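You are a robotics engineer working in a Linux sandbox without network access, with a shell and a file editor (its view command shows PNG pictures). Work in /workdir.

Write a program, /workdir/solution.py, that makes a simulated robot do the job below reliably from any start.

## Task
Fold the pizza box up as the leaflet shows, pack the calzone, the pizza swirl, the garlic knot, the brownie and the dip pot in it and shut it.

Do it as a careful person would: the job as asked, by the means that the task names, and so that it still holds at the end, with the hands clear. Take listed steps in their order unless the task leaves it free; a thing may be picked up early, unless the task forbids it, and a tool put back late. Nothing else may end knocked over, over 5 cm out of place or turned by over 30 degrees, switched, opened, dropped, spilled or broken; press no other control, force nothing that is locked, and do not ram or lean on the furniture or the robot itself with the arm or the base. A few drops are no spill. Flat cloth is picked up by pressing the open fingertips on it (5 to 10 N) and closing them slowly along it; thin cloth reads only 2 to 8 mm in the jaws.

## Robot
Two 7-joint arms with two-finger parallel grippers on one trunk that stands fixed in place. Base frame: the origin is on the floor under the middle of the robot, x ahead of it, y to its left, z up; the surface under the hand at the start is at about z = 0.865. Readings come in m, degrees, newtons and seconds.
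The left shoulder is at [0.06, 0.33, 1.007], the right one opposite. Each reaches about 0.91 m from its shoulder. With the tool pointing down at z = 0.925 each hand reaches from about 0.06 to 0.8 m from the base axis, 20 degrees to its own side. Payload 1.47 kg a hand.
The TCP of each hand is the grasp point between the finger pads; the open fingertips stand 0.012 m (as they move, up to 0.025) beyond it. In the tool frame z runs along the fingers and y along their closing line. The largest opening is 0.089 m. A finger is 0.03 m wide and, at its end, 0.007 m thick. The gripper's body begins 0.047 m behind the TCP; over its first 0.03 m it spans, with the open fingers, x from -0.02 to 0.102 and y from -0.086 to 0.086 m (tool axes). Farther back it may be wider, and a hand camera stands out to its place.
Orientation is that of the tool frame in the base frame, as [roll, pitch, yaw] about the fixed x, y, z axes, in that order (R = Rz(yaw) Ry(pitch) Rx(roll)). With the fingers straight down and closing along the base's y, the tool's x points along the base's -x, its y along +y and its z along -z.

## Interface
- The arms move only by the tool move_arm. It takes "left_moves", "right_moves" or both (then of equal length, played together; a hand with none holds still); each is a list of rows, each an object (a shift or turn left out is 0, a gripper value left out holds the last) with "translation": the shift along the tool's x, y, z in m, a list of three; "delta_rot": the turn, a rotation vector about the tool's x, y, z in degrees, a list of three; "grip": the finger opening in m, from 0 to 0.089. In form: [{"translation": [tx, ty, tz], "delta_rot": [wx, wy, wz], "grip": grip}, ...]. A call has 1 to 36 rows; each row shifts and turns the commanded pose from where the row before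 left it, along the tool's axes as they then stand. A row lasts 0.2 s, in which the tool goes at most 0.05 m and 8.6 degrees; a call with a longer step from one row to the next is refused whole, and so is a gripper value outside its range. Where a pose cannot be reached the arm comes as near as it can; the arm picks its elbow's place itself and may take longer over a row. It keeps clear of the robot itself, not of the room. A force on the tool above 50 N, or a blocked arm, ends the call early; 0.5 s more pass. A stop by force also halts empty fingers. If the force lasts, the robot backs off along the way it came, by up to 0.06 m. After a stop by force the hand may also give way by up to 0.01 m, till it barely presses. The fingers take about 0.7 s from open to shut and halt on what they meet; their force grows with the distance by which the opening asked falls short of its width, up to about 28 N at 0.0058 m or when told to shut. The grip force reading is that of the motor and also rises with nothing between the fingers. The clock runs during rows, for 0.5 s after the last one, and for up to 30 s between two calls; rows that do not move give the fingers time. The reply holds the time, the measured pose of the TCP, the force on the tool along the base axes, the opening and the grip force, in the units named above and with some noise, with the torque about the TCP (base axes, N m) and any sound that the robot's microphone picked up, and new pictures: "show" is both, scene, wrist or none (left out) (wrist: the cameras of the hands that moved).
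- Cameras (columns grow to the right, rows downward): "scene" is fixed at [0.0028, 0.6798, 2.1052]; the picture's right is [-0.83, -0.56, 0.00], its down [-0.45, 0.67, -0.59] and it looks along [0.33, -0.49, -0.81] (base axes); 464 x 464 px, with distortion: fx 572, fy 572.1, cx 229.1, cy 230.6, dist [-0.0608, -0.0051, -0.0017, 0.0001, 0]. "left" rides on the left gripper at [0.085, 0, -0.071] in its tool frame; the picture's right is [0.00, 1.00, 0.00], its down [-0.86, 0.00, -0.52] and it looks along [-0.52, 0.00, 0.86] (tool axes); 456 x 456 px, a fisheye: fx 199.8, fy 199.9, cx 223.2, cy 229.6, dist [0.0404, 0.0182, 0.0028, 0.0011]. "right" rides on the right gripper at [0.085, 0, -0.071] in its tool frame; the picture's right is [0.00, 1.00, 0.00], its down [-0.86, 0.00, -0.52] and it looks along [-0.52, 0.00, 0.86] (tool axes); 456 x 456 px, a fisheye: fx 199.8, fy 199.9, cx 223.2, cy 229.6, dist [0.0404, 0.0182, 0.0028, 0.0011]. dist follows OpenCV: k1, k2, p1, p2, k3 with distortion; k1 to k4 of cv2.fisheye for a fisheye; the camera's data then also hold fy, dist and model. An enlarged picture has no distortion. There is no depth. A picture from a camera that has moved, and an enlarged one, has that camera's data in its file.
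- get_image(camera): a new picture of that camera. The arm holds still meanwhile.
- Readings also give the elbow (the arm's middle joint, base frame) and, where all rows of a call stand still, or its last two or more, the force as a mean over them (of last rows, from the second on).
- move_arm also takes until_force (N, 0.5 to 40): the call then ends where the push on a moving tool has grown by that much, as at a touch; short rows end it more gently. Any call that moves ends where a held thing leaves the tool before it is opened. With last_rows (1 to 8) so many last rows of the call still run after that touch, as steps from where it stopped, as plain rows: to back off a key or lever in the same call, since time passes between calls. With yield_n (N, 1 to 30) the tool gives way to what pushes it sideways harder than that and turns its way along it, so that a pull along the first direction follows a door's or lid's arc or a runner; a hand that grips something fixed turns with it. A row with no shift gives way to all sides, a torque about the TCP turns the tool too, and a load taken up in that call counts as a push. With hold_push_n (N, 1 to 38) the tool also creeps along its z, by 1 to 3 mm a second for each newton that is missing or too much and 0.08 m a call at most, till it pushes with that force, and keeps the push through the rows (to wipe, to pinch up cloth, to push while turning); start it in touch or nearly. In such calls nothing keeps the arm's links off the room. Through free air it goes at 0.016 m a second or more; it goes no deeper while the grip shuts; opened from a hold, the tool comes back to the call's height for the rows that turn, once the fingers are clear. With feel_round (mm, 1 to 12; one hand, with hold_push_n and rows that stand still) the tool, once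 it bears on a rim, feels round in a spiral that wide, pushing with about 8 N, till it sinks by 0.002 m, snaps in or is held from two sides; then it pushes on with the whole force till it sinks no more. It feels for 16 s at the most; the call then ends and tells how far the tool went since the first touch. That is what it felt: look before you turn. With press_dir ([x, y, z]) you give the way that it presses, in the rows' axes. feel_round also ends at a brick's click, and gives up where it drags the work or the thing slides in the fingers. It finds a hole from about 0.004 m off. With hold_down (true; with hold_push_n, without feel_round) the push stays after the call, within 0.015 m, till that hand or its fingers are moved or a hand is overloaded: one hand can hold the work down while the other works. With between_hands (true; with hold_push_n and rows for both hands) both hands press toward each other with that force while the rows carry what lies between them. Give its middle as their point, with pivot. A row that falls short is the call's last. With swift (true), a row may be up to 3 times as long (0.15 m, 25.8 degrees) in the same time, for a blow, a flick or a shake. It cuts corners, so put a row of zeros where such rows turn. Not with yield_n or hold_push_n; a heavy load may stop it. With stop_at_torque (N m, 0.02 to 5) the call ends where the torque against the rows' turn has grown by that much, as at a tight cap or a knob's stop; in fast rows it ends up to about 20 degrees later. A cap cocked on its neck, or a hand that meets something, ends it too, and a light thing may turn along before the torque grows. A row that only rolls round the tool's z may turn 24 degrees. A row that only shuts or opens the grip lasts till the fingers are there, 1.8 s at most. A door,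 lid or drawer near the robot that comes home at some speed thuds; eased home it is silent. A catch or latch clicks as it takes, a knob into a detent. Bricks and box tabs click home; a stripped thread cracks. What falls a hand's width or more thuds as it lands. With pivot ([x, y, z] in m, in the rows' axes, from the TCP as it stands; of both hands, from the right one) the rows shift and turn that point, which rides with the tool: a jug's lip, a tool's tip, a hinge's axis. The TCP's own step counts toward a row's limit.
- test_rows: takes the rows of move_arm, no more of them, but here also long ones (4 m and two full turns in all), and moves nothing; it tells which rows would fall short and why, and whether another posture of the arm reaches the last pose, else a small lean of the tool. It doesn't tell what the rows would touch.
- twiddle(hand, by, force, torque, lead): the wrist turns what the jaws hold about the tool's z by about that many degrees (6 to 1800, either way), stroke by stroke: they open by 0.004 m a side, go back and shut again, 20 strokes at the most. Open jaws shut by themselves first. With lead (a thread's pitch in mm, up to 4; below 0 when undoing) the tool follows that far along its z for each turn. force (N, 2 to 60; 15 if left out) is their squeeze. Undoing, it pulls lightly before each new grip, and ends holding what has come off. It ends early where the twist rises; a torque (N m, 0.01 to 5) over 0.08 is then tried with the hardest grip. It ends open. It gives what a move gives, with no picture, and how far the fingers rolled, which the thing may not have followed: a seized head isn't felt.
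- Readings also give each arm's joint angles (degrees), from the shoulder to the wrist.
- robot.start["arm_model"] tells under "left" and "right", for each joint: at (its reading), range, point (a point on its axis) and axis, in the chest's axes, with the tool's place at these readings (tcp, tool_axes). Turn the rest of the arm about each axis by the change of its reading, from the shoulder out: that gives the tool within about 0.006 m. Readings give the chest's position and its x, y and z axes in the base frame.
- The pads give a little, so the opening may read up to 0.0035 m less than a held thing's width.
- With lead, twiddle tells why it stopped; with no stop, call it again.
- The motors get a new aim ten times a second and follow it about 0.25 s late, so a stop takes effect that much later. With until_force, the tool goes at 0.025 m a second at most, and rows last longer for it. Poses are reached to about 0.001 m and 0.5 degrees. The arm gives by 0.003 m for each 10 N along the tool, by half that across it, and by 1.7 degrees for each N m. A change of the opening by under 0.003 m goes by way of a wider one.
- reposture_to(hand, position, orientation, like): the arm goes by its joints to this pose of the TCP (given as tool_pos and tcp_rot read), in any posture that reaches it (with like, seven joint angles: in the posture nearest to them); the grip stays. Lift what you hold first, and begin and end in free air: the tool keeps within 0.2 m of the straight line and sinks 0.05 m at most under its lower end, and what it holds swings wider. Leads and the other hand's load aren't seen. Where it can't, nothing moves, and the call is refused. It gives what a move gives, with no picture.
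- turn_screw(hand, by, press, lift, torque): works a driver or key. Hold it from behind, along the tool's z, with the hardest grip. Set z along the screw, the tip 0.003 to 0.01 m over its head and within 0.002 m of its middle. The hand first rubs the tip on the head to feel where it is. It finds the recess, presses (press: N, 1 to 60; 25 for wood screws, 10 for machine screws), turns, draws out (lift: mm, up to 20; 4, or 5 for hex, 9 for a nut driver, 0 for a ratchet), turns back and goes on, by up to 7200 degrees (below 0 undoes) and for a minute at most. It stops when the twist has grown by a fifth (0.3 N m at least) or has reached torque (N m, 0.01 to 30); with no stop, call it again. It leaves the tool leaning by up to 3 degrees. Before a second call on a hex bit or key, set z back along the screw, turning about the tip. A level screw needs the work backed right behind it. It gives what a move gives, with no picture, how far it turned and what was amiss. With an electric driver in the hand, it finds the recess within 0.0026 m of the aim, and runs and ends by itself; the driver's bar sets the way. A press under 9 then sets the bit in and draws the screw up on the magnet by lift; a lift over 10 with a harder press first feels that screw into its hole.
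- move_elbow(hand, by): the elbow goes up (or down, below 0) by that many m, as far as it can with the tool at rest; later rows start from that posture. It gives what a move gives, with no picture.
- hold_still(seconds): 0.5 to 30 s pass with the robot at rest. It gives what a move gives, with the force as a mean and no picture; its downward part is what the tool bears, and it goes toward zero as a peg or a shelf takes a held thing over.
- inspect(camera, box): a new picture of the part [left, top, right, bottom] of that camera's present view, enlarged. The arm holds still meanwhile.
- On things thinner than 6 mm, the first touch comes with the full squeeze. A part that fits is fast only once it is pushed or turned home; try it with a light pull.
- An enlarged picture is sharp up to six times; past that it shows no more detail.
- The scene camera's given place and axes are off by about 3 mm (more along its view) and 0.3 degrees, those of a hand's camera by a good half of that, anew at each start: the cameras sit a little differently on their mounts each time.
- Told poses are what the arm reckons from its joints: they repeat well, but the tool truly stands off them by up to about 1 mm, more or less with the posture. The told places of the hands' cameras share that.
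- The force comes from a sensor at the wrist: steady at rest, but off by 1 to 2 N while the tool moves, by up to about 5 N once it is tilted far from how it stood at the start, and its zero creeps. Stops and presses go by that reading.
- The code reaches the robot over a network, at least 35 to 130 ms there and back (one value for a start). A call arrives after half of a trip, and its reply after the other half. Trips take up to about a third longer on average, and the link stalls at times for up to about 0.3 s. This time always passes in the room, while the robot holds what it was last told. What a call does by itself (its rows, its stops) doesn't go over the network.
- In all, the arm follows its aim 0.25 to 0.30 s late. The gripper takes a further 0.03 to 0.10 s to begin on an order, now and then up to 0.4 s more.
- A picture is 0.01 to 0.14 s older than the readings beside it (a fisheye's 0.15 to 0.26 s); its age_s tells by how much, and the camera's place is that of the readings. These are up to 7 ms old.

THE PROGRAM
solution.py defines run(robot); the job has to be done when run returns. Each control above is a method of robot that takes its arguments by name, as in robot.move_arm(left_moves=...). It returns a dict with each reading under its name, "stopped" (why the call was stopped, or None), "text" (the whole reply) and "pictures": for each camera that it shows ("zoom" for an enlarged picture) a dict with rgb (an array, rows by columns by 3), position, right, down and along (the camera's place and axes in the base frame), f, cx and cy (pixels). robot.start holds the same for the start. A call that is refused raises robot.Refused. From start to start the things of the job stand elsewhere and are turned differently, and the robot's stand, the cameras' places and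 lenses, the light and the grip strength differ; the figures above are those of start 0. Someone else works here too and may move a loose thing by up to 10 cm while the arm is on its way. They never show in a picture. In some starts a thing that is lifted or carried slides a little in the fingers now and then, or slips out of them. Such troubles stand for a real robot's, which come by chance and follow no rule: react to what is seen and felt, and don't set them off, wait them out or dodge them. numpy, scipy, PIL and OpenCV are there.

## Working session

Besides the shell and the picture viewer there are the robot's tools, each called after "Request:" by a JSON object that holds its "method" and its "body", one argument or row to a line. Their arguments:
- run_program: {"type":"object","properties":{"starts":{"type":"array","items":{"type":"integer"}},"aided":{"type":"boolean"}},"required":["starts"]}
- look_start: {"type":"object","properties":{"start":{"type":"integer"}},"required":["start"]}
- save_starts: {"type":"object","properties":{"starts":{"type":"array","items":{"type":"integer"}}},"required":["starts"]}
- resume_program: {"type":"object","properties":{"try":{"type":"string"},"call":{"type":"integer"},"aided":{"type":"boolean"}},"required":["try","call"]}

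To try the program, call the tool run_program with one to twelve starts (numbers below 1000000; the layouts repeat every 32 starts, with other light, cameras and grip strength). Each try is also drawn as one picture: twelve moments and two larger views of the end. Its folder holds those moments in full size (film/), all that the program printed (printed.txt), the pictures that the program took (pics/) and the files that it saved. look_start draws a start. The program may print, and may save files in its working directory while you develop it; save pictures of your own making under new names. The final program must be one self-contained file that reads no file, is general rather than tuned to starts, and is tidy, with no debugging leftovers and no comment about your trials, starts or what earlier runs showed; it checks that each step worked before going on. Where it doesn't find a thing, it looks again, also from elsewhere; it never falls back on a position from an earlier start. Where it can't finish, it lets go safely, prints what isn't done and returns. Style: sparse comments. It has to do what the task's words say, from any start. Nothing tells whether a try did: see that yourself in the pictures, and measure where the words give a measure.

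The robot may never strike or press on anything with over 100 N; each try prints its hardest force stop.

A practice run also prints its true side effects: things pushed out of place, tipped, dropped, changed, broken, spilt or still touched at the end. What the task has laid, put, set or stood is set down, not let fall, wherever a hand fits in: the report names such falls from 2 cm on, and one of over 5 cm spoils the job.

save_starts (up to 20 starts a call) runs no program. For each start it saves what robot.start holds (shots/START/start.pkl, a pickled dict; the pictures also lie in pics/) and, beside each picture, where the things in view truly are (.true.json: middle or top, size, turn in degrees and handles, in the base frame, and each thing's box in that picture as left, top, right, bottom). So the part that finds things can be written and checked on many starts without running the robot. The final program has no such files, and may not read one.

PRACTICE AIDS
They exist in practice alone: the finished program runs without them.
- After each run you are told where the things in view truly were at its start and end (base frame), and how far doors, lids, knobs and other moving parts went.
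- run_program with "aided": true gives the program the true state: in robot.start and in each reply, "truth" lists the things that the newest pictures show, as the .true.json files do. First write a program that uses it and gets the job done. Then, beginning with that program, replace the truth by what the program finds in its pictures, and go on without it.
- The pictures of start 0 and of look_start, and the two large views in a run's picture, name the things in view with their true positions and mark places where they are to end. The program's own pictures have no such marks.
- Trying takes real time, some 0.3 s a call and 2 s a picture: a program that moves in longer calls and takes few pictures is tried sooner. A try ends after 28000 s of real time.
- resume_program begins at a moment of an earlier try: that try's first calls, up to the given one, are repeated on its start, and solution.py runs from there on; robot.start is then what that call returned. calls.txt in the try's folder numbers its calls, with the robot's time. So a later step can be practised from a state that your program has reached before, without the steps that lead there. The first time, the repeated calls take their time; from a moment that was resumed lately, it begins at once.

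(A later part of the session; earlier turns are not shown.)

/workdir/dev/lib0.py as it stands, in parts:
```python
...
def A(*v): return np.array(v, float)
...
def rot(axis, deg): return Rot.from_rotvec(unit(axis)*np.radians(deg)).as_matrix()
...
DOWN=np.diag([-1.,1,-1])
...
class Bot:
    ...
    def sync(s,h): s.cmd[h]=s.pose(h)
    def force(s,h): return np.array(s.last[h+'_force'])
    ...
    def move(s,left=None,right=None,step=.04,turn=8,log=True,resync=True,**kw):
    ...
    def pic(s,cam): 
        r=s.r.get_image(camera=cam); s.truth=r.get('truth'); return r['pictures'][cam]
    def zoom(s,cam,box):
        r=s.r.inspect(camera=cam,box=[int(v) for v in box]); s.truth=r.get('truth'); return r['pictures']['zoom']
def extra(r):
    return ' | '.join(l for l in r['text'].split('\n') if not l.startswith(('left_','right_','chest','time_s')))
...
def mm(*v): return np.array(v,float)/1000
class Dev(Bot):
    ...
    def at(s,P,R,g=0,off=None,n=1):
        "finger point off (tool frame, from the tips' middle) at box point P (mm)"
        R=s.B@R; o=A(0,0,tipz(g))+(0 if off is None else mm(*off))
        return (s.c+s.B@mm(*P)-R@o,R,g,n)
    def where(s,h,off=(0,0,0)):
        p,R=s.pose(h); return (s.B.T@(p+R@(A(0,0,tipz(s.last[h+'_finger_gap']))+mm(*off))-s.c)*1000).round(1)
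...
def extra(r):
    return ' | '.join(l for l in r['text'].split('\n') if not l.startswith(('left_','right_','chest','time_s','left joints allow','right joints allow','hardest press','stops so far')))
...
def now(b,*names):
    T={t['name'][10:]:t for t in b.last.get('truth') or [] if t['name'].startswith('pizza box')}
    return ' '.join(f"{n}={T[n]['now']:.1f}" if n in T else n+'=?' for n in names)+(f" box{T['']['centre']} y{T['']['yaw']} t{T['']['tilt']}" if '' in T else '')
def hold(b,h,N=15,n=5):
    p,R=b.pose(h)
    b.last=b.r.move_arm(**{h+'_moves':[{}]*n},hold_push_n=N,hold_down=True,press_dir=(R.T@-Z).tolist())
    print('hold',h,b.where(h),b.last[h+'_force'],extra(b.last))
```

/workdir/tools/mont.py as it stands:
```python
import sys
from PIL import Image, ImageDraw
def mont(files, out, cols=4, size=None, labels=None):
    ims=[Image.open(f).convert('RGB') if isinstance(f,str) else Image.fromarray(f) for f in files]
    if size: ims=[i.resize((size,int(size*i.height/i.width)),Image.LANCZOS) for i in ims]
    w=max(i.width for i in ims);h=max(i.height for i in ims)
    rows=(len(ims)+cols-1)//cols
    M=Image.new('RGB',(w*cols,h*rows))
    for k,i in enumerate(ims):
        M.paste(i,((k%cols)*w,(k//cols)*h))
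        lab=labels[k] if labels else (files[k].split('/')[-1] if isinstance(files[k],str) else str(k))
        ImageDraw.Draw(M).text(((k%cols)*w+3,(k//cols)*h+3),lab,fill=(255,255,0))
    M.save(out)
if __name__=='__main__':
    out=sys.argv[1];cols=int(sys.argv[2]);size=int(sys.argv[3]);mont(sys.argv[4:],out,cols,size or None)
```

Request:
{"method": "run_program", "body": {
  "starts": [0],
  "aided": true
}}

```text
start 0: the program ran to its end; ended at 72 s after 41 calls; force stops 0; side effects: pizza is still touched; picture: runs/010_start0/film.png
truly, at the start (base frame, m): pizza box middle [0.454, -0.167, 0.866], turned -86.0 degrees; calzone middle [0.4, 0.377, 0.888], turned 11.0 degrees; pizza box inside top [0.456, -0.167, 0.868], turned -86.0 degrees; pizza swirl middle [0.459, 0.229, 0.886], turned -79.0 degrees; garlic knot middle [0.377, 0.221, 0.888], turned -79.0 degrees; brownie middle [0.368, 0.299, 0.887], turned -79.0 degrees; dip pot middle [0.45, 0.308, 0.888], turned -79.0 degrees; serving board middle [0.408, 0.303, 0.871], turned -83.0 degrees; pizza box left side middle [0.446, -0.056, 0.866], turned to 0.0 degrees (shut 90.0, open 0.0); pizza box left front ear middle [0.329, -0.065, 0.866], turned to -0.0 degrees (shut 90.0, open 0.0); pizza box front wall middle [0.339, -0.175, 0.866], turned to -0.0 degrees (shut 90.0, open 0.0); pizza box wall top middle [0.311, -0.177, 0.866], turned to -0.0 degrees (shut 90.0, open 0.0); pizza box inner wall middle [0.285, -0.179, 0.866], turned to -0.0 degrees (shut 90.0, open 0.0); pizza box left back ear middle [0.561, -0.048, 0.866], turned to 0.0 degrees (shut 90.0, open 0.0); pizza box back wall middle [0.57, -0.159, 0.866], turned to -0.0 degrees (shut 90.0, open 0.0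); slice of bread middle [0.645, 0.24, 0.893], turned -80.0 degrees
truly, at the end (base frame, m): pizza box middle [0.455, -0.168, 0.866], turned -86.0 degrees; calzone middle [0.4, 0.377, 0.888], turned 11.0 degrees; pizza box inside top [0.457, -0.168, 0.868], turned -86.0 degrees; pizza swirl middle [0.459, 0.229, 0.886], turned -79.0 degrees; garlic knot middle [0.377, 0.221, 0.888], turned -79.0 degrees; brownie middle [0.368, 0.299, 0.887], turned -79.0 degrees; dip pot middle [0.45, 0.308, 0.888], turned -79.0 degrees; pizza box right side middle [0.463, -0.278, 0.867], turned to 0.0 degrees (shut 90.0, open 0.0); pizza box left side middle [0.448, -0.057, 0.867], turned to 0.1 degrees (shut 90.0, open 0.0); pizza box back wall middle [0.571, -0.16, 0.866], turned to 0.0 degrees (shut 90.0, open 0.0); pizza box front wall middle [0.34, -0.176, 0.866], turned to 0.0 degrees (shut 90.0, open 0.0); pizza box right back ear middle [0.578, -0.27, 0.867], turned to 0.0 degrees (shut 90.0, open 0.0); pizza box right front ear middle [0.346, -0.286, 0.867], turned to 0.0 degrees (shut 90.0, open 0.0); pizza box left back ear middle [0.563, -0.049, 0.867], turned to 0.0 degrees (shut 90.0, open 0.0); pizza box left front ear middle [0.33, -0.066, 0.867], turned to 0.0 degrees (shut 90.0, open 0.0); pizza box wall top middle [0.312, -0.178, 0.867], turned to -0.0 degrees (shut 90.0, open 0.0)
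truly, parts that move: pizza box left side turns from 90 (shut) to 0 (open) degrees: 0 at the start, 0 to 0.1 on the way, 0.1 at the end; pizza box left front ear turns from 90 (shut) to 0 (open) degrees: -0 at the start, -0 to -0 on the way, 0 at the end; pizza box front wall turns from 90 (shut) to 0 (open) degrees: -0 at the start, -0 to -0 on the way, 0 at the end; pizza box wall top turns from 90 (shut) to 0 (open) degrees: -0 at the start, -0 to -0 on the way, -0 at the end; pizza box inner wall turns from 90 (shut) to 0 (open) degrees: -0 at the start, -0 to -0 on the way, -0 at the end; pizza box left back ear turns from 90 (shut) to 0 (open) degrees: 0 at the start, 0 to 0 on the way, 0 at the end; pizza box back wall turns from 90 (shut) to 0 (open) degrees: -0 at the start, -0 to -0 on the way, 0 at the end; pizza box right side turns from 90 (shut) to 0 (open) degrees: 0 at the start, 0 to 11.4 on the way, 0 at the end
 [-4.2, 4.2, 19.6] right side=0.0 box[0.455, -0.167, 0.866] y-86.0 t0 
45 [   0.  -116.6   29.7] [   0.6 -117.1   30.1] [0.0, 0.0, -0.2] [-4.1, 4.2, 19.8] right side=0.0 box[0.455, -0.167, 0.866] y-86.0 t0 
52 [   0.  -112.7   33.1] [   0.3 -112.9   34.1] [0.3, 0.1, -0.3] [-4.1, 4.2, 19.5] right side=0.0 box[0.455, -0.167, 0.866] y-86.0 t0 
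back [   0.  -127.7   33.1] [  -0.1 -128.4   33.8] [-0.1, -0.2, 0.0] [-3.9, 4.5, 19.4] right side=0.0 box[0.455, -0.167, 0.866] y-86.0 t0 
 [   0 -112   33] [   0.6 -112.9   34. ] [0.1, -0.1, -0.1] [-4.1, 4.1, 19.4] right side=0.0 box[0.455, -0.167, 0.866] y-86.0 t0 
 [   0 -106   33] [  -0.1 -106.    33.7] [0.0, -0.2, -0.2] [-4.1, 4.0, 19.6] right side=0.0 box[0.455, -0.167, 0.866] y-86.0 t0 
 [   0 -100   33] [   0.1 -100.2   33.5] [0.1, 0.0, -0.1] [-4.1, 4.0, 19.5] right side=0.0 box[0.455, -0.167, 0.866] y-86.0 t0 
 [  0 -94  33] [  0.5 -94.6  34.1] [0.0, 0.1, 0.0] [-4.0, 3.8, 19.6] right side=0.0 box[0.455, -0.167, 0.866] y-86.0 t0 
 [  0 -88  33] [  0.6 -88.7  33.6] [0.0, 0.0, -0.1] [-4.0, 4.0, 19.7] right side=0.0 box[0.455, -0.167, 0.866] y-86.0 t0 
back [   0 -110   33] [   0.5 -110.7   33.2] [0.3, 0.2, -0.2] [-4.6, 4.3, 20.5] right side=0.0 box[0.455, -0.167, 0.866] y-86.0 t0 

5s [   0 -110   33] [   0.4 -110.4   33.4] [0.4, 0.1, -0.4] [-4.0, 3.9, 19.8] right side=0.0 box[0.455, -0.167, 0.866] y-86.0 t0 
 [  0 -88  33] [  0.4 -88.4  34.1] [0.4, 0.2, 0.1] [-3.8, 3.6, 19.5] right side=0.0 box[0.455, -0.167, 0.866] y-86.0 t0 
 [  0 -82  33] [  0.5 -82.1  33.3] [0.3, -0.1, -0.2] [-3.9, 3.8, 19.7] right side=0.0 box[0.455, -0.167, 0.866] y-86.0 t0 
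 [  0 -76  33] [  0.7 -76.4  33.2] [-0.1, -0.1, -0.2] [-3.8, 3.8, 19.6] right side=0.0 box[0.455, -0.167, 0.866] y-86.0 t0 
back [   0 -100   33] [   0.2 -100.3   33.4] [-0.1, 0.2, 0.1] [-4.0, 4.0, 20.0] right side=0.0 box[0.455, -0.167, 0.866] y-86.0 t0 
 [  0 -76  33] [  0.6 -76.   33.4] [0.2, 0.3, -0.3] [-3.4, 3.4, 19.4] right side=0.0 box[0.455, -0.167, 0.866] y-86.0 t0 
 [  0 -70  33] [  0.6 -70.7  33.2] [0.4, -0.5, -0.4] [-3.8, 4.0, 19.6] right side=0.0 box[0.455, -0.167, 0.866] y-86.0 t0 
 [  0 -64  33] [  0.9 -66.2  32. ] [-0.1, -4.8, -1.0] [-4.2, 5.7, 18.6] right side=0.0 box[0.455, -0.167, 0.866] y-86.0 t0 
back [   0 -100   33] [  0.5 -99.7  33.2] [0.2, 0.0, -0.3] [-3.8, 3.8, 19.9] right side=0.0 box[0.455, -0.167, 0.866] y-86.0 t0 
20s [   0 -100   33] [  0.7 -99.7  33.1] [0.0, 0.2, -0.3] [-3.4, 2.8, 19.2] right side=0.0 box[0.455, -0.168, 0.866] y-86.0 t0
```

```bash
cd /workdir; head -22 $(ls -d runs/* | tail -1)/printed.txt | cut -c1-300
```

```text
#3 t7.2 left p[ 0.4518 -0.1285  0.8914] err[ 0.6 -0.2 -0.2] ang0.2 F[-0.1, 0.1, 0.2] gap0.08 gf0.0 J[64, 19, -20, 115, 60, 32, -88]  
hold left [ 1.4 29.  10.7] [-4.4, 4.9, 20.1] 
[   0.  -138.4    0.3]
 [   0.  -135.    -0.4] [   0.1 -135.5    0.2] [-0.3, -0.2, 2.2] [-4.7, 4.9, 20.3] right side=0.0 box[0.454, -0.167, 0.866] y-86.0 t0 
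 [   0.  -134.    -0.4] [   0.1 -135.4    0.2] [-1.1, -0.9, 2.5] [-4.3, 4.6, 19.9] right side=0.0 box[0.455, -0.167, 0.866] y-86.0 t0 
 [   0.  -133.    -0.4] [   0.7 -134.1    0.2] [0.1, -1.4, 2.2] [-4.4, 4.6, 20.0] right side=0.0 box[0.455, -0.167, 0.866] y-86.0 t0 
 [   0.  -132.    -0.4] [   0.6 -133.6    0.2] [0.8, -2.9, 0.4] [-4.3, 4.6, 20.1] right side=0.0 box[0.455, -0.167, 0.866] y-86.0 t0 
 [   0.  -131.    -0.4] [   0.6 -133.2    0.3] [2.4, -4.8, -0.3] [-4.4, 4.8, 20.1] right side=0.0 box[0.455, -0.167, 0.866] y-86.0 t0 
 [   0.  -130.    -0.4] [   0.6 -133.2    0.3] [2.2, -4.8, -0.2] [-4.3, 4.7, 20.1] right side=0.0 box[0.455, -0.167, 0.866] y-86.0 t0 
 [   0.  -129.    -0.4] [   0.6 -133.     0.3] [1.4, -7.3, 0.1] [-4.3, 4.8, 20.1] right side=0.0 box[0.455, -0.167, 0.866] y-86.0 t0 
4 [   0.  -128.9    2.6] [   0.4 -132.8    2.4] [1.8, -7.7, -1.1] [-4.4, 4.7, 20.0] right side=2.6 box[0.455, -0.167, 0.866] y-86.0 t0 
8 [   0.  -128.6    5.5] [   0.4 -132.6    5. ] [1.8, -7.4, -1.8] [-4.5, 4.7, 20.1] right side=5.7 box[0.455, -0.167, 0.866] y-86.0 t0 
15 [   0.  -127.6   10.6] [   0.4 -132.     9.8] [3.9, -8.0, -2.3] [-4.5, 4.6, 20.1] right side=11.4 box[0.455, -0.167, 0.866] y-86.0 t0 
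22 [   0.  -125.9   15.5] [   0.3 -126.3   16.1] [-0.2, -0.2, 0.0] [-4.2, 4.4, 19.8] right side=0.0 box[0.455, -0.167, 0.866] y-86.0 t0 
30 [   0.  -123.3   20.8] [   0.5 -123.8   21.4] [0.0, -0.1, -0.4] [-4.4, 4.3, 19.9] right side=0.0 box[0.455, -0.167, 0.866] y-86.0 t0 
38 [   0.  -120.    25.8] [   0.6 -120.1   26.4] [0.1, 0.0, 0.0] [-4.2, 4.2, 19.6] right side=0.0 box[0.455, -0.167, 0.866] y-86.0 t0 
45 [   0.  -116.6   29.7] [   0.6 -117.1   30.1] [0.0, 0.0, -0.2] [-4.1, 4.2, 19.8] right side=0.0 box[0.455, -0.167, 0.866] y-86.0 t0 
52 [   0.  -112.7   33.1] [   0.3 -112.9   34.1] [0.3, 0.1, -0.3] [-4.1, 4.2, 19.5] right side=0.0 box[0.455, -0.167, 0.866] y-86.0 t0 
back [   0.  -127.7   33.1] [  -0.1 -128.4   33.8] [-0.1, -0.2, 0.0] [-3.9, 4.5, 19.4] right side=0.0 box[0.455, -0.167, 0.866] y-86.0 t0 
 [   0 -112   33] [   0.6 -112.9   34. ] [0.1, -0.1, -0.1] [-4.1, 4.1, 19.4] right side=0.0 box[0.455, -0.167, 0.866] y-86.0 t0 
 [   0 -106   33] [  -0.1 -106.    33.7] [0.0, -0.2, -0.2] [-4.1, 4.0, 19.6] right side=0.0 box[0.455, -0.167, 0.866] y-86.0 t0 
 [   0 -100   33] [   0.1 -100.2   33.5] [0.1, 0.0, -0.1] [-4.1, 4.0, 19.5] right side=0.0 box[0.455, -0.167, 0.866] y-86.0 t0 
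```

```bash
cd /workdir; python3 tools/mont.py view/a.png 2 600 $(ls runs/009_start0/pics/*.png | grep -v 000_)
```

```text
(no output)
```

View /workdir/view/a.png

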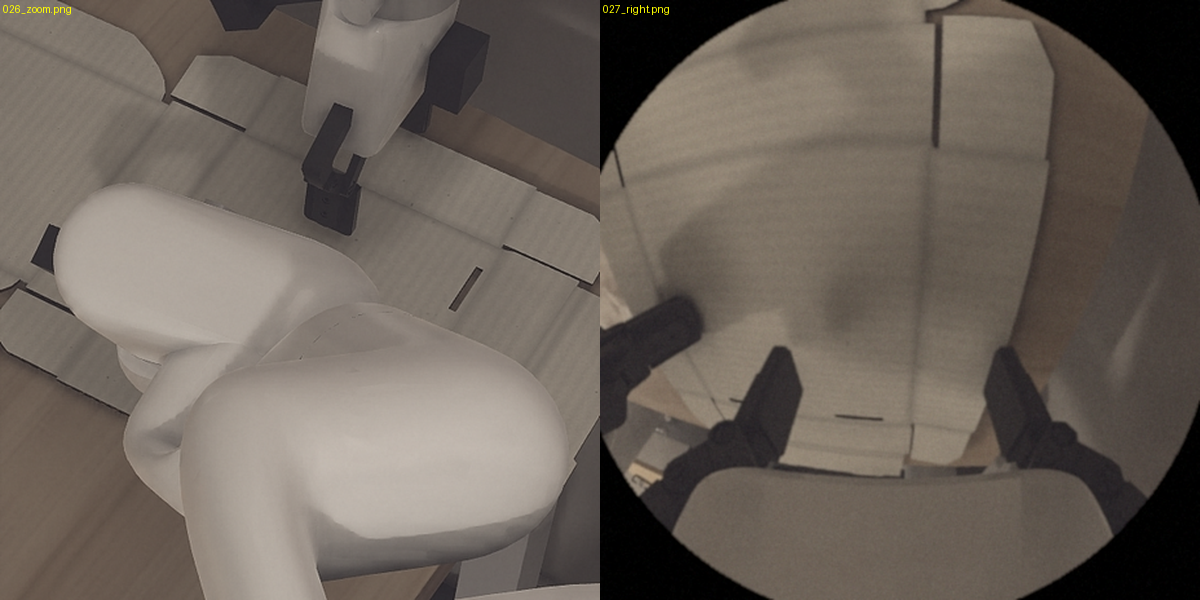

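```bash
cd /workdir; cat > dev/e1.py <<'E'
def run(robot):
    b=Dev(robot)
    RL=rot(X,-35)@rot(Z,90)@DOWN
    b.move(left=[b.at((0,150,200),rot(Z,90)@DOWN,.08),b.at((0,120,200),RL,.08)],right=[b.at((0,-120,150),rot(Z,-90)@DOWN,.04),b.at((0,-120,150),rot(Z,-180)@DOWN,.04)],log=False)
    b.move(left=[b.at((0,35,14),RL,.08)],log=False)
    hold(b,'left',28)
    g=.04; off=(0,20,0)
    R=rot(X,5)@rot(Z,180)@DOWN
    b.move(right=[b.at((0,-139,8),R,g,off,5)],log=False)
    b.move(right=[b.at((0,-139,-10),R,g,off)],until_force=3,step=.002,log=False); w=b.where('right',off); print(w)
    z=w[2]-1
    def go(P,tag=''):
        b.move(right=[b.at(P,R,g,off,2)],log=False,resync=False)
        F=b.B.T@b.force('right');w=b.where('right',off);M=(F[1]*(w[2]-1.5)-F[2]*(w[1]+86.5))/-1000
        print(tag,np.round(P[1:],1),w,F.round(1),'M%.3f'%M,now(b,'right side')[11:16],extra(b.last))
    b.sync('right')
    for y in np.arange(-133,-120,1.5):
        go((0,y,z))
        if b.last['right_force'][1]<-12:break
    r=y+86.5
    def arc(a): return A(0,-86.5+r*np.cos(np.radians(a)),z-r*np.sin(np.radians(a)))
    for a in (4,8,12,16,20,25,30,36,42,48,54): go(arc(a),a)
    go(arc(54)-(0,20,0),'back')
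    go((0,-140,12),'back')
    for y,z in ((-125,12),(-112,20),(-102,28),(-94,33),(-88,33)):go((0,y,z))
    go((0,-120,33),'back')
    robot.hold_still(seconds=5);go((0,-120,33),'5s')
    b.zoom('scene',[200,150,330,280]);b.pic('right')
E
./mk dev/lib0.py dev/e1.py
```

```text
(no output)
```

Request:
{"method": "run_program", "body": {
  "starts": [0],
  "aided": true
}}

```text
start 0: the program ran to its end; ended at 47 s after 35 calls; force stops 0; side effects: pizza is still touched; pizza right side is still touched; picture: runs/011_start0/film.png
truly, at the start (base frame, m): pizza box middle [0.454, -0.167, 0.866], turned -86.0 degrees; calzone middle [0.4, 0.377, 0.888], turned 11.0 degrees; pizza box inside top [0.456, -0.167, 0.868], turned -86.0 degrees; pizza swirl middle [0.459, 0.229, 0.886], turned -79.0 degrees; garlic knot middle [0.377, 0.221, 0.888], turned -79.0 degrees; brownie middle [0.368, 0.299, 0.887], turned -79.0 degrees; dip pot middle [0.45, 0.308, 0.888], turned -79.0 degrees; serving board middle [0.408, 0.303, 0.871], turned -83.0 degrees; pizza box left side middle [0.446, -0.056, 0.866], turned to 0.0 degrees (shut 90.0, open 0.0); pizza box left front ear middle [0.329, -0.065, 0.866], turned to -0.0 degrees (shut 90.0, open 0.0); pizza box front wall middle [0.339, -0.175, 0.866], turned to -0.0 degrees (shut 90.0, open 0.0); pizza box wall top middle [0.311, -0.177, 0.866], turned to -0.0 degrees (shut 90.0, open 0.0); pizza box inner wall middle [0.285, -0.179, 0.866], turned to -0.0 degrees (shut 90.0, open 0.0); pizza box left back ear middle [0.561, -0.048, 0.866], turned to 0.0 degrees (shut 90.0, open 0.0); pizza box back wall middle [0.57, -0.159, 0.866], turned to -0.0 degrees (shut 90.0, open 0.0); slice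 of bread middle [0.645, 0.24, 0.893], turned -80.0 degrees
truly, at the end (base frame, m): pizza box middle [0.456, -0.167, 0.866], turned -86.0 degrees; calzone middle [0.4, 0.377, 0.888], turned 11.0 degrees; pizza box inside top [0.457, -0.166, 0.868], turned -86.0 degrees; pizza swirl middle [0.459, 0.229, 0.886], turned -79.0 degrees; garlic knot middle [0.377, 0.221, 0.888], turned -79.0 degrees; brownie middle [0.368, 0.299, 0.887], turned -79.0 degrees; dip pot middle [0.45, 0.308, 0.888], turned -79.0 degrees; pizza box right side middle [0.463, -0.271, 0.882], turned to 39.4 degrees (shut 90.0, open 0.0); pizza box left side middle [0.447, -0.056, 0.866], turned to 0.1 degrees (shut 90.0, open 0.0); pizza box right front ear middle [0.346, -0.28, 0.882], turned to -0.0 degrees (shut 90.0, open 0.0); pizza box right back ear middle [0.578, -0.263, 0.882], turned to 0.0 degrees (shut 90.0, open 0.0); pizza box back wall middle [0.571, -0.158, 0.866], turned to 0.1 degrees (shut 90.0, open 0.0); pizza box front wall middle [0.34, -0.175, 0.867], turned to 0.0 degrees (shut 90.0, open 0.0); pizza box left back ear middle [0.562, -0.048, 0.867], turned to 0.1 degrees (shut 90.0, open 0.0); pizza box left front ear middle [0.33, -0.065, 0.867], turned to 0.0 degrees (shut 90.0, open 0.0); pizza box wall top middle [0.313, -0.177, 0.867], turned to -0.0 degrees (shut 90.0, open 0.0)
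truly, parts that move: pizza box left side turns from 90 (shut) to 0 (open) degrees: 0 at the start, 0 to 0.1 on the way, 0.1 at the end; pizza box left front ear turns from 90 (shut) to 0 (open) degrees: -0 at the start, -0 to -0 on the way, 0 at the end; pizza box front wall turns from 90 (shut) to 0 (open) degrees: -0 at the start, -0 to -0 on the way, 0 at the end; pizza box wall top turns from 90 (shut) to 0 (open) degrees: -0 at the start, -0 to -0 on the way, -0 at the end; pizza box inner wall turns from 90 (shut) to 0 (open) degrees: -0 at the start, -0 to -0 on the way, -0 at the end; pizza box left back ear turns from 90 (shut) to 0 (open) degrees: 0 at the start, 0 to 0.1 on the way, 0.1 at the end; pizza box back wall turns from 90 (shut) to 0 (open) degrees: -0 at the start, -0 to 0.1 on the way, 0.1 at the end; pizza box right side turns from 90 (shut) to 0 (open) degrees: 0 at the start, 0 to 82.9 on the way, 39.4 at the end
hold left [ 0.9 34.1 10.6] [-5.8, 7.3, 27.0] 
[  -0.2 -138.5    0.4]
 [-133.    -0.6] [   0.4 -134.1    0.3] [ 0.1 -1.1  1.2] M-0.058 0.0 b 
 [-131.5   -0.6] [   0.4 -133.7    0.2] [-0.1 -3.5  1.5] M-0.075 0.0 b 
 [-130.    -0.6] [   0.4 -133.4    0.2] [-1.  -5.8  1.9] M-0.097 0.0 b 
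 [-128.5   -0.6] [   0.5 -133.1    0.3] [ 0.1 -7.5  1.4] M-0.074 0.0 b 
 [-127.    -0.6] [   0.5 -132.8    0.3] [-0.9 -9.9  2. ] M-0.104 0.0 b 
 [-125.5   -0.6] [   0.5 -132.5    0.4] [  0.1 -11.6   1.5] M-0.082 0.0 b 
 [-124.    -0.6] [   0.5 -132.5    0.1] [ -0.9 -14.2   1.8] M-0.103 0.0 b 
4 [-123.9    2. ] [   0.5 -132.1    1. ] [  0.2 -14.3  -0.8] M0.029 0.9 b 
8 [-123.6    4.6] [   0.5 -132.1    3.7] [  0.2 -14.2  -0.5] M0.054 4.0 b 
12 [-123.2    7.2] [   0.6 -131.8    6.3] [  0.3 -14.2  -0.9] M0.109 7.1 b 
16 [-122.5    9.7] [   0.9 -131.3    8.5] [  0.8 -14.1  -1.2] M0.152 10.0  
20 [-121.7   12.2] [   0.6 -130.5   11. ] [  2.2 -15.1  -1.5] M0.209 13.2  
25 [-120.5   15.2] [   0.6 -129.7   14. ] [  1.7 -15.4  -1. ] M0.235 16.7  
30 [-119.    18.1] [   0.8 -128.2   18.2] [  0.2 -15.6   0.4] M0.243 22.0  
36 [-116.8   21.4] [   1.  -126.3   21.7] [  0.3 -15.3   1.6] M0.245 26.8  
42 [-114.4   24.5] [   0.8 -124.1   25.6] [ -1.6 -15.3   3.1] M0.253 32.2  
48 [-111.6   27.3] [   0.9 -121.6   29.2] [ -1.3 -15.3   5.4] M0.236 37.6  
54 [-108.5   29.7] [   0.9 -118.    33.2] [ -2.8 -15.    7.9] M0.228 43.8  
back [-128.5   29.7] [   0.6 -129.7   28.8] [ 0.2  0.3 -0.2] M0.001 18.3  
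back [-140   12] [   0.  -141.3   11.3] [ 0.   0.2 -0.1] M0.004 18.3  
 [-125   12] [   0.4 -130.5   11.9] [-2.2 -8.2  1.5] M0.019 18.5  
 [-112   20] [   0.8 -122.9   24.6] [ -2.9 -17.5   7.7] M0.125 35.8  
 [-102   28] [   1.7 -106.6   30.7] [ 0.1 -6.9  4. ] M0.122 63.3  
 [-94  33] [  1.7 -97.7  34.1] [ 2.5 -4.4  0.7] M0.135 74.9  
 [-88  33] [  1.5 -91.2  34.8] [ 0.5 -4.1  1.9] M0.129 82.9  
back [-120   33] [   0.6 -121.3   32.4] [0.1 0.2 0.1] M-0.009 39.5  
5s [-120   33] [   0.6 -121.1   32.2] [-0.  -0.2 -0.4] M0.020 39.4
```

```bash
cd /workdir; head -8 $(ls -d runs/* | tail -1)/printed.txt | cut -c1-300
```

```text
hold left [ 0.9 34.1 10.6] [-5.8, 7.3, 27.0] 
[  -0.2 -138.5    0.4]
 [-133.    -0.6] [   0.4 -134.1    0.3] [ 0.1 -1.1  1.2] M-0.058 0.0 b 
 [-131.5   -0.6] [   0.4 -133.7    0.2] [-0.1 -3.5  1.5] M-0.075 0.0 b 
 [-130.    -0.6] [   0.4 -133.4    0.2] [-1.  -5.8  1.9] M-0.097 0.0 b 
 [-128.5   -0.6] [   0.5 -133.1    0.3] [ 0.1 -7.5  1.4] M-0.074 0.0 b 
 [-127.    -0.6] [   0.5 -132.8    0.3] [-0.9 -9.9  2. ] M-0.104 0.0 b 
 [-125.5   -0.6] [   0.5 -132.5    0.4] [  0.1 -11.6   1.5] M-0.082 0.0 b 
```

```bash
cd /workdir; cat > dev/e1.py <<'E'
def run(robot):
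    b=Dev(robot)
    RL=rot(X,-40)@rot(Z,90)@DOWN
    b.move(left=[b.at((0,150,200),rot(Z,90)@DOWN,.08),b.at((0,120,200),RL,.08)],right=[b.at((0,-120,150),rot(Z,-90)@DOWN,.04),b.at((0,-120,150),rot(Z,-180)@DOWN,.04)],log=False)
    b.move(left=[b.at((0,45,16),RL,.08)],log=False)
    hold(b,'left',28)
    g=.04; off=(0,20,0)
    R=rot(X,5)@rot(Z,180)@DOWN
    b.move(right=[b.at((0,-139,8),R,g,off,5)],log=False)
    b.move(right=[b.at((0,-139,-10),R,g,off)],until_force=3,step=.002,log=False); w=b.where('right',off); print(w)
    z=w[2]-1
    def go(Ps,tag='',n=2):
        b.move(right=[b.at(P,R,g,off,n) for P in Ps],log=False,resync=False)
        F=b.B.T@b.force('right');w=b.where('right',off);M=(F[1]*(w[2]-1.5)-F[2]*(w[1]+86.5))/-1000
        print(tag,np.round(Ps[-1][1:],1),w,F.round(1),'M%.3f'%M,now(b,'right side')[11:16],extra(b.last))
    b.sync('right')
    go([(0,-124,z)],n=8)
    def arc(a,r): return A(0,-86.5-r*np.cos(np.radians(a)),z+r*np.sin(np.radians(a)))
    go([arc(a,37.5) for a in range(6,67,6)])
    go([arc(66,37.5)-(0,40,0)],'back')
    g=0;off=(0,-6,0);R=rot(X,20)@rot(Z,180)@DOWN
    go([(0,-145,20),(0,-145,8)],'under',4)
    def arc(a,r): return A(0,-86.5-r*np.cos(np.radians(a))-1.5*np.sin(np.radians(a)),1.5+r*np.sin(np.radians(a))-1.5*np.cos(np.radians(a)))
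    go([(0,-125,12)]+[arc(a,33) for a in range(30,91,10)],90)
    go([(0,-150,33)],'back')
    go([arc(a,33) for a in range(60,91,10)],90)
    robot.hold_still(seconds=20)
    go([arc(90,33)],'20s')
    go([(0,-150,33)],'back')
    for top in (120,140,160,175):
        go([arc(a,33) for a in list(range(60,top,10))+[top]],top)
        go([arc(a,42) for a in range(top,50,-15)]+[(0,-150,33)],'back')
    robot.hold_still(seconds=20);go([(0,-150,33)],'20s')
    b.zoom('scene',[200,150,330,280]);b.pic('right')
E
./mk dev/lib0.py dev/e1.py
```

```text
(no output)
```

Request:
{"method": "run_program", "body": {
  "starts": [0],
  "aided": true
}}

```text
start 0: the program ran to its end; ended at 109 s after 27 calls; force stops 0; side effects: pizza is still touched; picture: runs/012_start0/film.png
truly, at the start (base frame, m): pizza box middle [0.454, -0.167, 0.866], turned -86.0 degrees; calzone middle [0.4, 0.377, 0.888], turned 11.0 degrees; pizza box inside top [0.456, -0.167, 0.868], turned -86.0 degrees; pizza swirl middle [0.459, 0.229, 0.886], turned -79.0 degrees; garlic knot middle [0.377, 0.221, 0.888], turned -79.0 degrees; brownie middle [0.368, 0.299, 0.887], turned -79.0 degrees; dip pot middle [0.45, 0.308, 0.888], turned -79.0 degrees; serving board middle [0.408, 0.303, 0.871], turned -83.0 degrees; pizza box left side middle [0.446, -0.056, 0.866], turned to 0.0 degrees (shut 90.0, open 0.0); pizza box left front ear middle [0.329, -0.065, 0.866], turned to -0.0 degrees (shut 90.0, open 0.0); pizza box front wall middle [0.339, -0.175, 0.866], turned to -0.0 degrees (shut 90.0, open 0.0); pizza box wall top middle [0.311, -0.177, 0.866], turned to -0.0 degrees (shut 90.0, open 0.0); pizza box inner wall middle [0.285, -0.179, 0.866], turned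 to -0.0 degrees (shut 90.0, open 0.0); pizza box left back ear middle [0.561, -0.048, 0.866], turned to 0.0 degrees (shut 90.0, open 0.0); pizza box back wall middle [0.57, -0.159, 0.866], turned to -0.0 degrees (shut 90.0, open 0.0); slice of bread middle [0.645, 0.24, 0.893], turned -80.0 degrees
truly, at the end (base frame, m): pizza box middle [0.457, -0.167, 0.866], turned -86.0 degrees; calzone middle [0.4, 0.377, 0.888], turned 11.0 degrees; pizza box inside top [0.459, -0.167, 0.868], turned -86.0 degrees; pizza swirl middle [0.459, 0.229, 0.886], turned -79.0 degrees; garlic knot middle [0.377, 0.221, 0.888], turned -79.0 degrees; brownie middle [0.368, 0.299, 0.887], turned -79.0 degrees; dip pot middle [0.45, 0.308, 0.888], turned -79.0 degrees; pizza box left side middle [0.448, -0.057, 0.867], turned to 0.1 degrees (shut 90.0, open 0.0); pizza box right side middle [0.464, -0.256, 0.891], turned to 84.1 degrees (shut 90.0, open 0.0); pizza box back wall middle [0.572, -0.158, 0.866], turned to 0.1 degrees (shut 90.0, open 0.0); pizza box left back ear middle [0.563, -0.048, 0.867], turned to 0.1 degrees (shut 90.0, open 0.0); pizza box front wall middle [0.341, -0.176, 0.867], turned to 0.0 degrees (shut 90.0, open 0.0); pizza box right front ear middle [0.35, -0.276, 0.889], turned to -23.5 degrees (shut 90.0, open 0.0); pizza box left front ear middle [0.331, -0.066, 0.867], turned to 0.0 degrees (shut 90.0, open 0.0); pizza box right back ear middle [0.577, -0.258, 0.889], turned to -23.5 degrees (shut 90.0, open 0.0); pizza box wall top middle [0.314, -0.178, 0.867], turned to -0.0 degrees (shut 90.0, open 0.0)
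truly, parts that move: pizza box left side turns from 90 (shut) to 0 (open) degrees: 0 at the start, 0 to 0.1 on the way, 0.1 at the end; pizza box left front ear turns from 90 (shut) to 0 (open) degrees: -0 at the start, -0 to -0 on the way, 0 at the end; pizza box front wall turns from 90 (shut) to 0 (open) degrees: -0 at the start, -0 to -0 on the way, 0 at the end; pizza box wall top turns from 90 (shut) to 0 (open) degrees: -0 at the start, -0 to -0 on the way, -0 at the end; pizza box inner wall turns from 90 (shut) to 0 (open) degrees: -0 at the start, -0 to -0 on the way, -0 at the end; pizza box left back ear turns from 90 (shut) to 0 (open) degrees: 0 at the start, 0 to 0.1 on the way, 0.1 at the end; pizza box back wall turns from 90 (shut) to 0 (open) degrees: -0 at the start, -0 to 0.1 on the way, 0.1 at the end; pizza box right side turns from 90 (shut) to 0 (open) degrees: 0 at the start, 0 to 147.9 on the way, 84.1 at the end
hold left [ 1.1 44.5 11.7] [-7.1, 5.3, 28.3] 
[  -0.1 -138.6    0.3]
 [-124.    -0.7] [   0.3 -132.3    0.3] [  0.2 -15.3   1.3] M-0.078 -0.0  
 [-101.8   33.6] [   0.6 -109.9   39.9] [ -5.  -14.   12.1] M0.254 56.6  
back [-141.8   33.6] [  -0.3 -141.9   32.8] [ 0.2 -0.   0. ] M0.000 24.8  
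under [-145    8] [  -0.5 -145.1    7. ] [-0.  -0.3 -0.2] M0.013 24.8  
90 [-88.   34.5] [ -0.5 -89.9  33.4] [ 0.4 -4.4 -2.4] M0.150 92.0  
back [-150   33] [  -0.  -150.1   32.9] [-0.1 -0.3 -0.1] M0.016 44.2  
90 [-88.   34.5] [  1.3 -90.9  40.7] [-3.4 -5.4 10.4] M0.165 84.3  
20s [-88.   34.5] [  2.  -90.8  40.6] [-2.1 -5.1  9.5] M0.157 84.7  
back [-150   33] [  -0.5 -150.    33.1] [ 0.4  0.2 -0.1] M0.001 46.0  
120 [-71.3  30.8] [  2.  -71.9  36. ] [ 0.1 -1.5  7.6] M0.163 113.1 
back [-150   33] [  -0.2 -151.1   33.2] [0. 0. 0.] M-0.000 57.6  
140 [-62.2  23.9] [  1.  -63.4  27.6] [-0.6 -2.1  5.5] M0.181 131.1 
back [-150   33] [   0.9 -151.2   32.9] [-0.2  0.1  0. ] M-0.004 67.9  
160 [-56.   14.2] [  1.  -60.1  22.2] [-6.3 -6.  13.8] M0.488 140.9 
back [-150   33] [   0.9 -151.5   33.6] [-0.1  0.1  0.2] M-0.016 76.8  
175 [-53.8   5.9] [  1.4 -57.7  19.1] [-8.5 -5.9 22.5] M0.752 147.9 
back [-150   33] [   0.1 -151.    33. ] [-0.2  0.1 -0.1] M0.003 84.1  
20s [-150   33] [   0.5 -150.4   33.5] [-0.1 -0.2 -0.3] M0.025 84.1
```

```bash
cd /workdir; cat > dev/e1.py <<'E'
def run(robot):
    b=Dev(robot,(A(.29,.06,.865),np.eye(3)))
    b.move(right=[b.at((0,-200,150),rot(Z,-90)@DOWN,0)],left=[(A(.35,.4,1.15),DOWN)],log=False)
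    out=[]
    for name,R,g,ss in (('back',rot(Z,-90)@DOWN,0,(2,6,12,20,30,40,48)),('narrow',rot(Z,-180)@DOWN,0,(2,6,20,36,48))):
        b.move(right=[b.at((-70,-40,60),R,g)],log=False)
        for s in ss:
            b.move(right=[b.at((-50,-40,-s),R,g)],log=False)
            b.move(right=[b.at((20,-40,-s),R,g)],until_force=3,step=.005,log=False)
            out.append((name,s,b.where('right')));b.move(right=[b.at((-50,-40,-s),R,g)],log=False)
        b.move(right=[b.at((-70,-40,60),R,g)],log=False)
    R=rot(Z,-90)@DOWN;g=.089
    b.move(right=[b.at((-30,-40,60),R,g,n=5)],log=False)
    R=rot(Y,-30)@R
    for s in (2,6,12):
        b.move(right=[b.at((-20,-40,30),R,g,(0,44.5,0))],log=False)
    for o in out:print(o)
    print(b.where('right',(0,44.5,0)),b.where('right',(0,-44.5,0)))
E
./mk dev/lib0.py dev/e1.py
```

```text
(no output)
```

Request:
{"method": "run_program", "body": {
  "starts": [0],
  "aided": true
}}

```text
start 0: the program ran to its end; ended at 69 s after 45 calls; force stops 0; side effects: none; picture: runs/013_start0/film.png
truly, at the start (base frame, m): pizza box middle [0.454, -0.167, 0.866], turned -86.0 degrees; calzone middle [0.4, 0.377, 0.888], turned 11.0 degrees; pizza box inside top [0.456, -0.167, 0.868], turned -86.0 degrees; pizza swirl middle [0.459, 0.229, 0.886], turned -79.0 degrees; garlic knot middle [0.377, 0.221, 0.888], turned -79.0 degrees; brownie middle [0.368, 0.299, 0.887], turned -79.0 degrees; dip pot middle [0.45, 0.308, 0.888], turned -79.0 degrees; serving board middle [0.408, 0.303, 0.871], turned -83.0 degrees; pizza box left side middle [0.446, -0.056, 0.866], turned to 0.0 degrees (shut 90.0, open 0.0); pizza box left front ear middle [0.329, -0.065, 0.866], turned to -0.0 degrees (shut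 90.0, open 0.0); pizza box front wall middle [0.339, -0.175, 0.866], turned to -0.0 degrees (shut 90.0, open 0.0); pizza box wall top middle [0.311, -0.177, 0.866], turned to -0.0 degrees (shut 90.0, open 0.0); pizza box inner wall middle [0.285, -0.179, 0.866], turned to -0.0 degrees (shut 90.0, open 0.0); pizza box left back ear middle [0.561, -0.048, 0.866], turned to 0.0 degrees (shut 90.0, open 0.0); pizza box back wall middle [0.57, -0.159, 0.866], turned to -0.0 degrees (shut 90.0, open 0.0); slice of bread middle [0.645, 0.24, 0.893], turned -80.0 degrees
truly, at the end (base frame, m): pizza box middle [0.454, -0.167, 0.866], turned -86.0 degrees; calzone middle [0.4, 0.377, 0.888], turned 11.0 degrees; pizza box inside top [0.456, -0.167, 0.868], turned -86.0 degrees; pizza swirl middle [0.459, 0.229, 0.886], turned -79.0 degrees; garlic knot middle [0.377, 0.221, 0.888], turned -79.0 degrees; brownie middle [0.368, 0.299, 0.887], turned -79.0 degrees; dip pot middle [0.45, 0.308, 0.888], turned -79.0 degrees; pizza box left front ear middle [0.329, -0.065, 0.866], turned to -0.0 degrees (shut 90.0, open 0.0); pizza box inner wall middle [0.285, -0.179, 0.866], turned to -0.0 degrees (shut 90.0, open 0.0); pizza box wall top middle [0.311, -0.177, 0.866], turned to -0.0 degrees (shut 90.0, open 0.0); pizza box front wall middle [0.339, -0.175, 0.866], turned to -0.0 degrees (shut 90.0, open 0.0); pizza box left side middle [0.446, -0.056, 0.866], turned to 0.0 degrees (shut 90.0, open 0.0); serving board middle [0.408, 0.303, 0.871], turned -83.0 degrees; pizza box right front ear middle [0.345, -0.285, 0.866], turned to -0.0 degrees (shut 90.0, open 0.0); pizza box left back ear middle [0.561, -0.048, 0.866], turned to 0.0 degrees (shut 90.0, open 0.0); pizza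 box right side middle [0.462, -0.277, 0.866], turned to 0.0 degrees (shut 90.0, open 0.0)
truly, parts that move: pizza box left side turns from 90 (shut) to 0 (open) degrees: 0 at the start, 0 to 0 on the way, 0 at the end; pizza box left front ear turns from 90 (shut) to 0 (open) degrees: -0 at the start, -0 to -0 on the way, -0 at the end; pizza box front wall turns from 90 (shut) to 0 (open) degrees: -0 at the start, -0 to -0 on the way, -0 at the end; pizza box wall top turns from 90 (shut) to 0 (open) degrees: -0 at the start, -0 to -0 on the way, -0 at the end; pizza box inner wall turns from 90 (shut) to 0 (open) degrees: -0 at the start, -0 to -0 on the way, -0 at the end; pizza box left back ear turns from 90 (shut) to 0 (open) degrees: 0 at the start, 0 to 0 on the way, 0 at the end; pizza box back wall turns from 90 (shut) to 0 (open) degrees: -0 at the start, -0 to -0 on the way, -0 at the end; pizza box right front ear turns from 90 (shut) to 0 (open) degrees: -0 at the start, -0 to -0 on the way, -0 at the end
('back', 2, array([ -6.6, -39.2,  -1.9]))
('back', 6, array([ -6.7, -39.6,  -5.6]))
('back', 12, array([-13.2, -39.6, -11.7]))
('back', 20, array([-13.5, -39. , -20.8]))
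('back', 30, array([-13.3, -40.3, -29.5]))
('back', 40, array([-13.2, -40.2, -39.8]))
('back', 48, array([-21.2, -40.3, -48.1]))
('narrow', 2, array([-15.4, -40.2,  -2.7]))
('narrow', 6, array([-15.3, -40.4,  -6.9]))
('narrow', 20, array([-15.2, -39.7, -20. ]))
('narrow', 36, array([-15.4, -39.4, -36. ]))
('narrow', 48, array([-15.1, -39.5, -48.1]))
[-19.8 -40.4  30.5] [-96.9 -40.3 -14. ]
```

```bash
cd /workdir; ls . dev tools runs
cat dev/lib0.py | tail -32
```

```text
.:
__pycache__
dev
mk
pics
runs
shots
solution.py
start0
tools
view

dev:
e1.py
lib0.py

runs:
003_start0
004_start0
005_start0
006_start0
007_start0
008_start0
009_start0
010_start0
011_start0
012_start0
013_start0

tools:
mont.py
ortho.py
world.py
    T={t['name']:t for t in truth}
    c=np.array(T['pizza box']['centre']); d=c-np.array(T['pizza box inner wall']['centre'])
    a=np.arctan2(d[1],d[0]); c[2]=T['pizza box']['foot_top_z'][0]
    return c,rot(Z,np.degrees(a))
def angles(truth):
    return ' '.join(f"{t['name'][10:]}={t['now']:.0f}" for t in truth if 'now' in t and t['name'].startswith('pizza'))+' '+str([(t['centre'],t['yaw'],t['tilt']) for t in truth if t['name']=='pizza box'])
def tipz(g): return .012+np.sqrt(.055**2-(g/2-.009)**2)-.04204
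def mm(*v): return np.array(v,float)/1000
class Dev(Bot):
    def __init__(s,robot,frame=None):
        super().__init__(robot)
        s.c,s.B=frame or boxframe(robot.start['truth'])
    def at(s,P,R,g=0,off=None,n=1):
        "finger point off (tool frame, from the tips' middle) at box point P (mm)"
        R=s.B@R; o=A(0,0,tipz(g))+(0 if off is None else mm(*off))
        return (s.c+s.B@mm(*P)-R@o,R,g,n)
    def where(s,h,off=(0,0,0)):
        p,R=s.pose(h); return (s.B.T@(p+R@(A(0,0,tipz(s.last[h+'_finger_gap']))+mm(*off))-s.c)*1000).round(1)
    def ang(s,tag=''):
        print('   ',tag,angles(s.last.get('truth') or []))
def extra(r):
    return ' | '.join(l for l in r['text'].split('\n') if not l.startswith(('left_','right_','chest','time_s','left joints allow','right joints allow','hardest press','stops so far')))
def extra(r):
    t=[l for l in r['text'].split('\n') if not l.startswith(('left_','right_','chest','time_s','left joints allow','right joints allow','hardest press','stops so far','stopped in'))]
    return ' | '.join(t)
def now(b,*names):
    T={t['name'][10:]:t for t in b.last.get('truth') or [] if t['name'].startswith('pizza box')}
    return ' '.join(f"{n}={T[n]['now']:.1f}" if n in T else n+'=?' for n in names)+(f" box{T['']['centre']} y{T['']['yaw']} t{T['']['tilt']}" if '' in T else '')
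def hold(b,h,N=15,n=5):
    p,R=b.pose(h)
    b.last=b.r.move_arm(**{h+'_moves':[{}]*n},hold_push_n=N,hold_down=True,press_dir=(R.T@-Z).tolist())
    print('hold',h,b.where(h),b.last[h+'_force'],extra(b.last))
```

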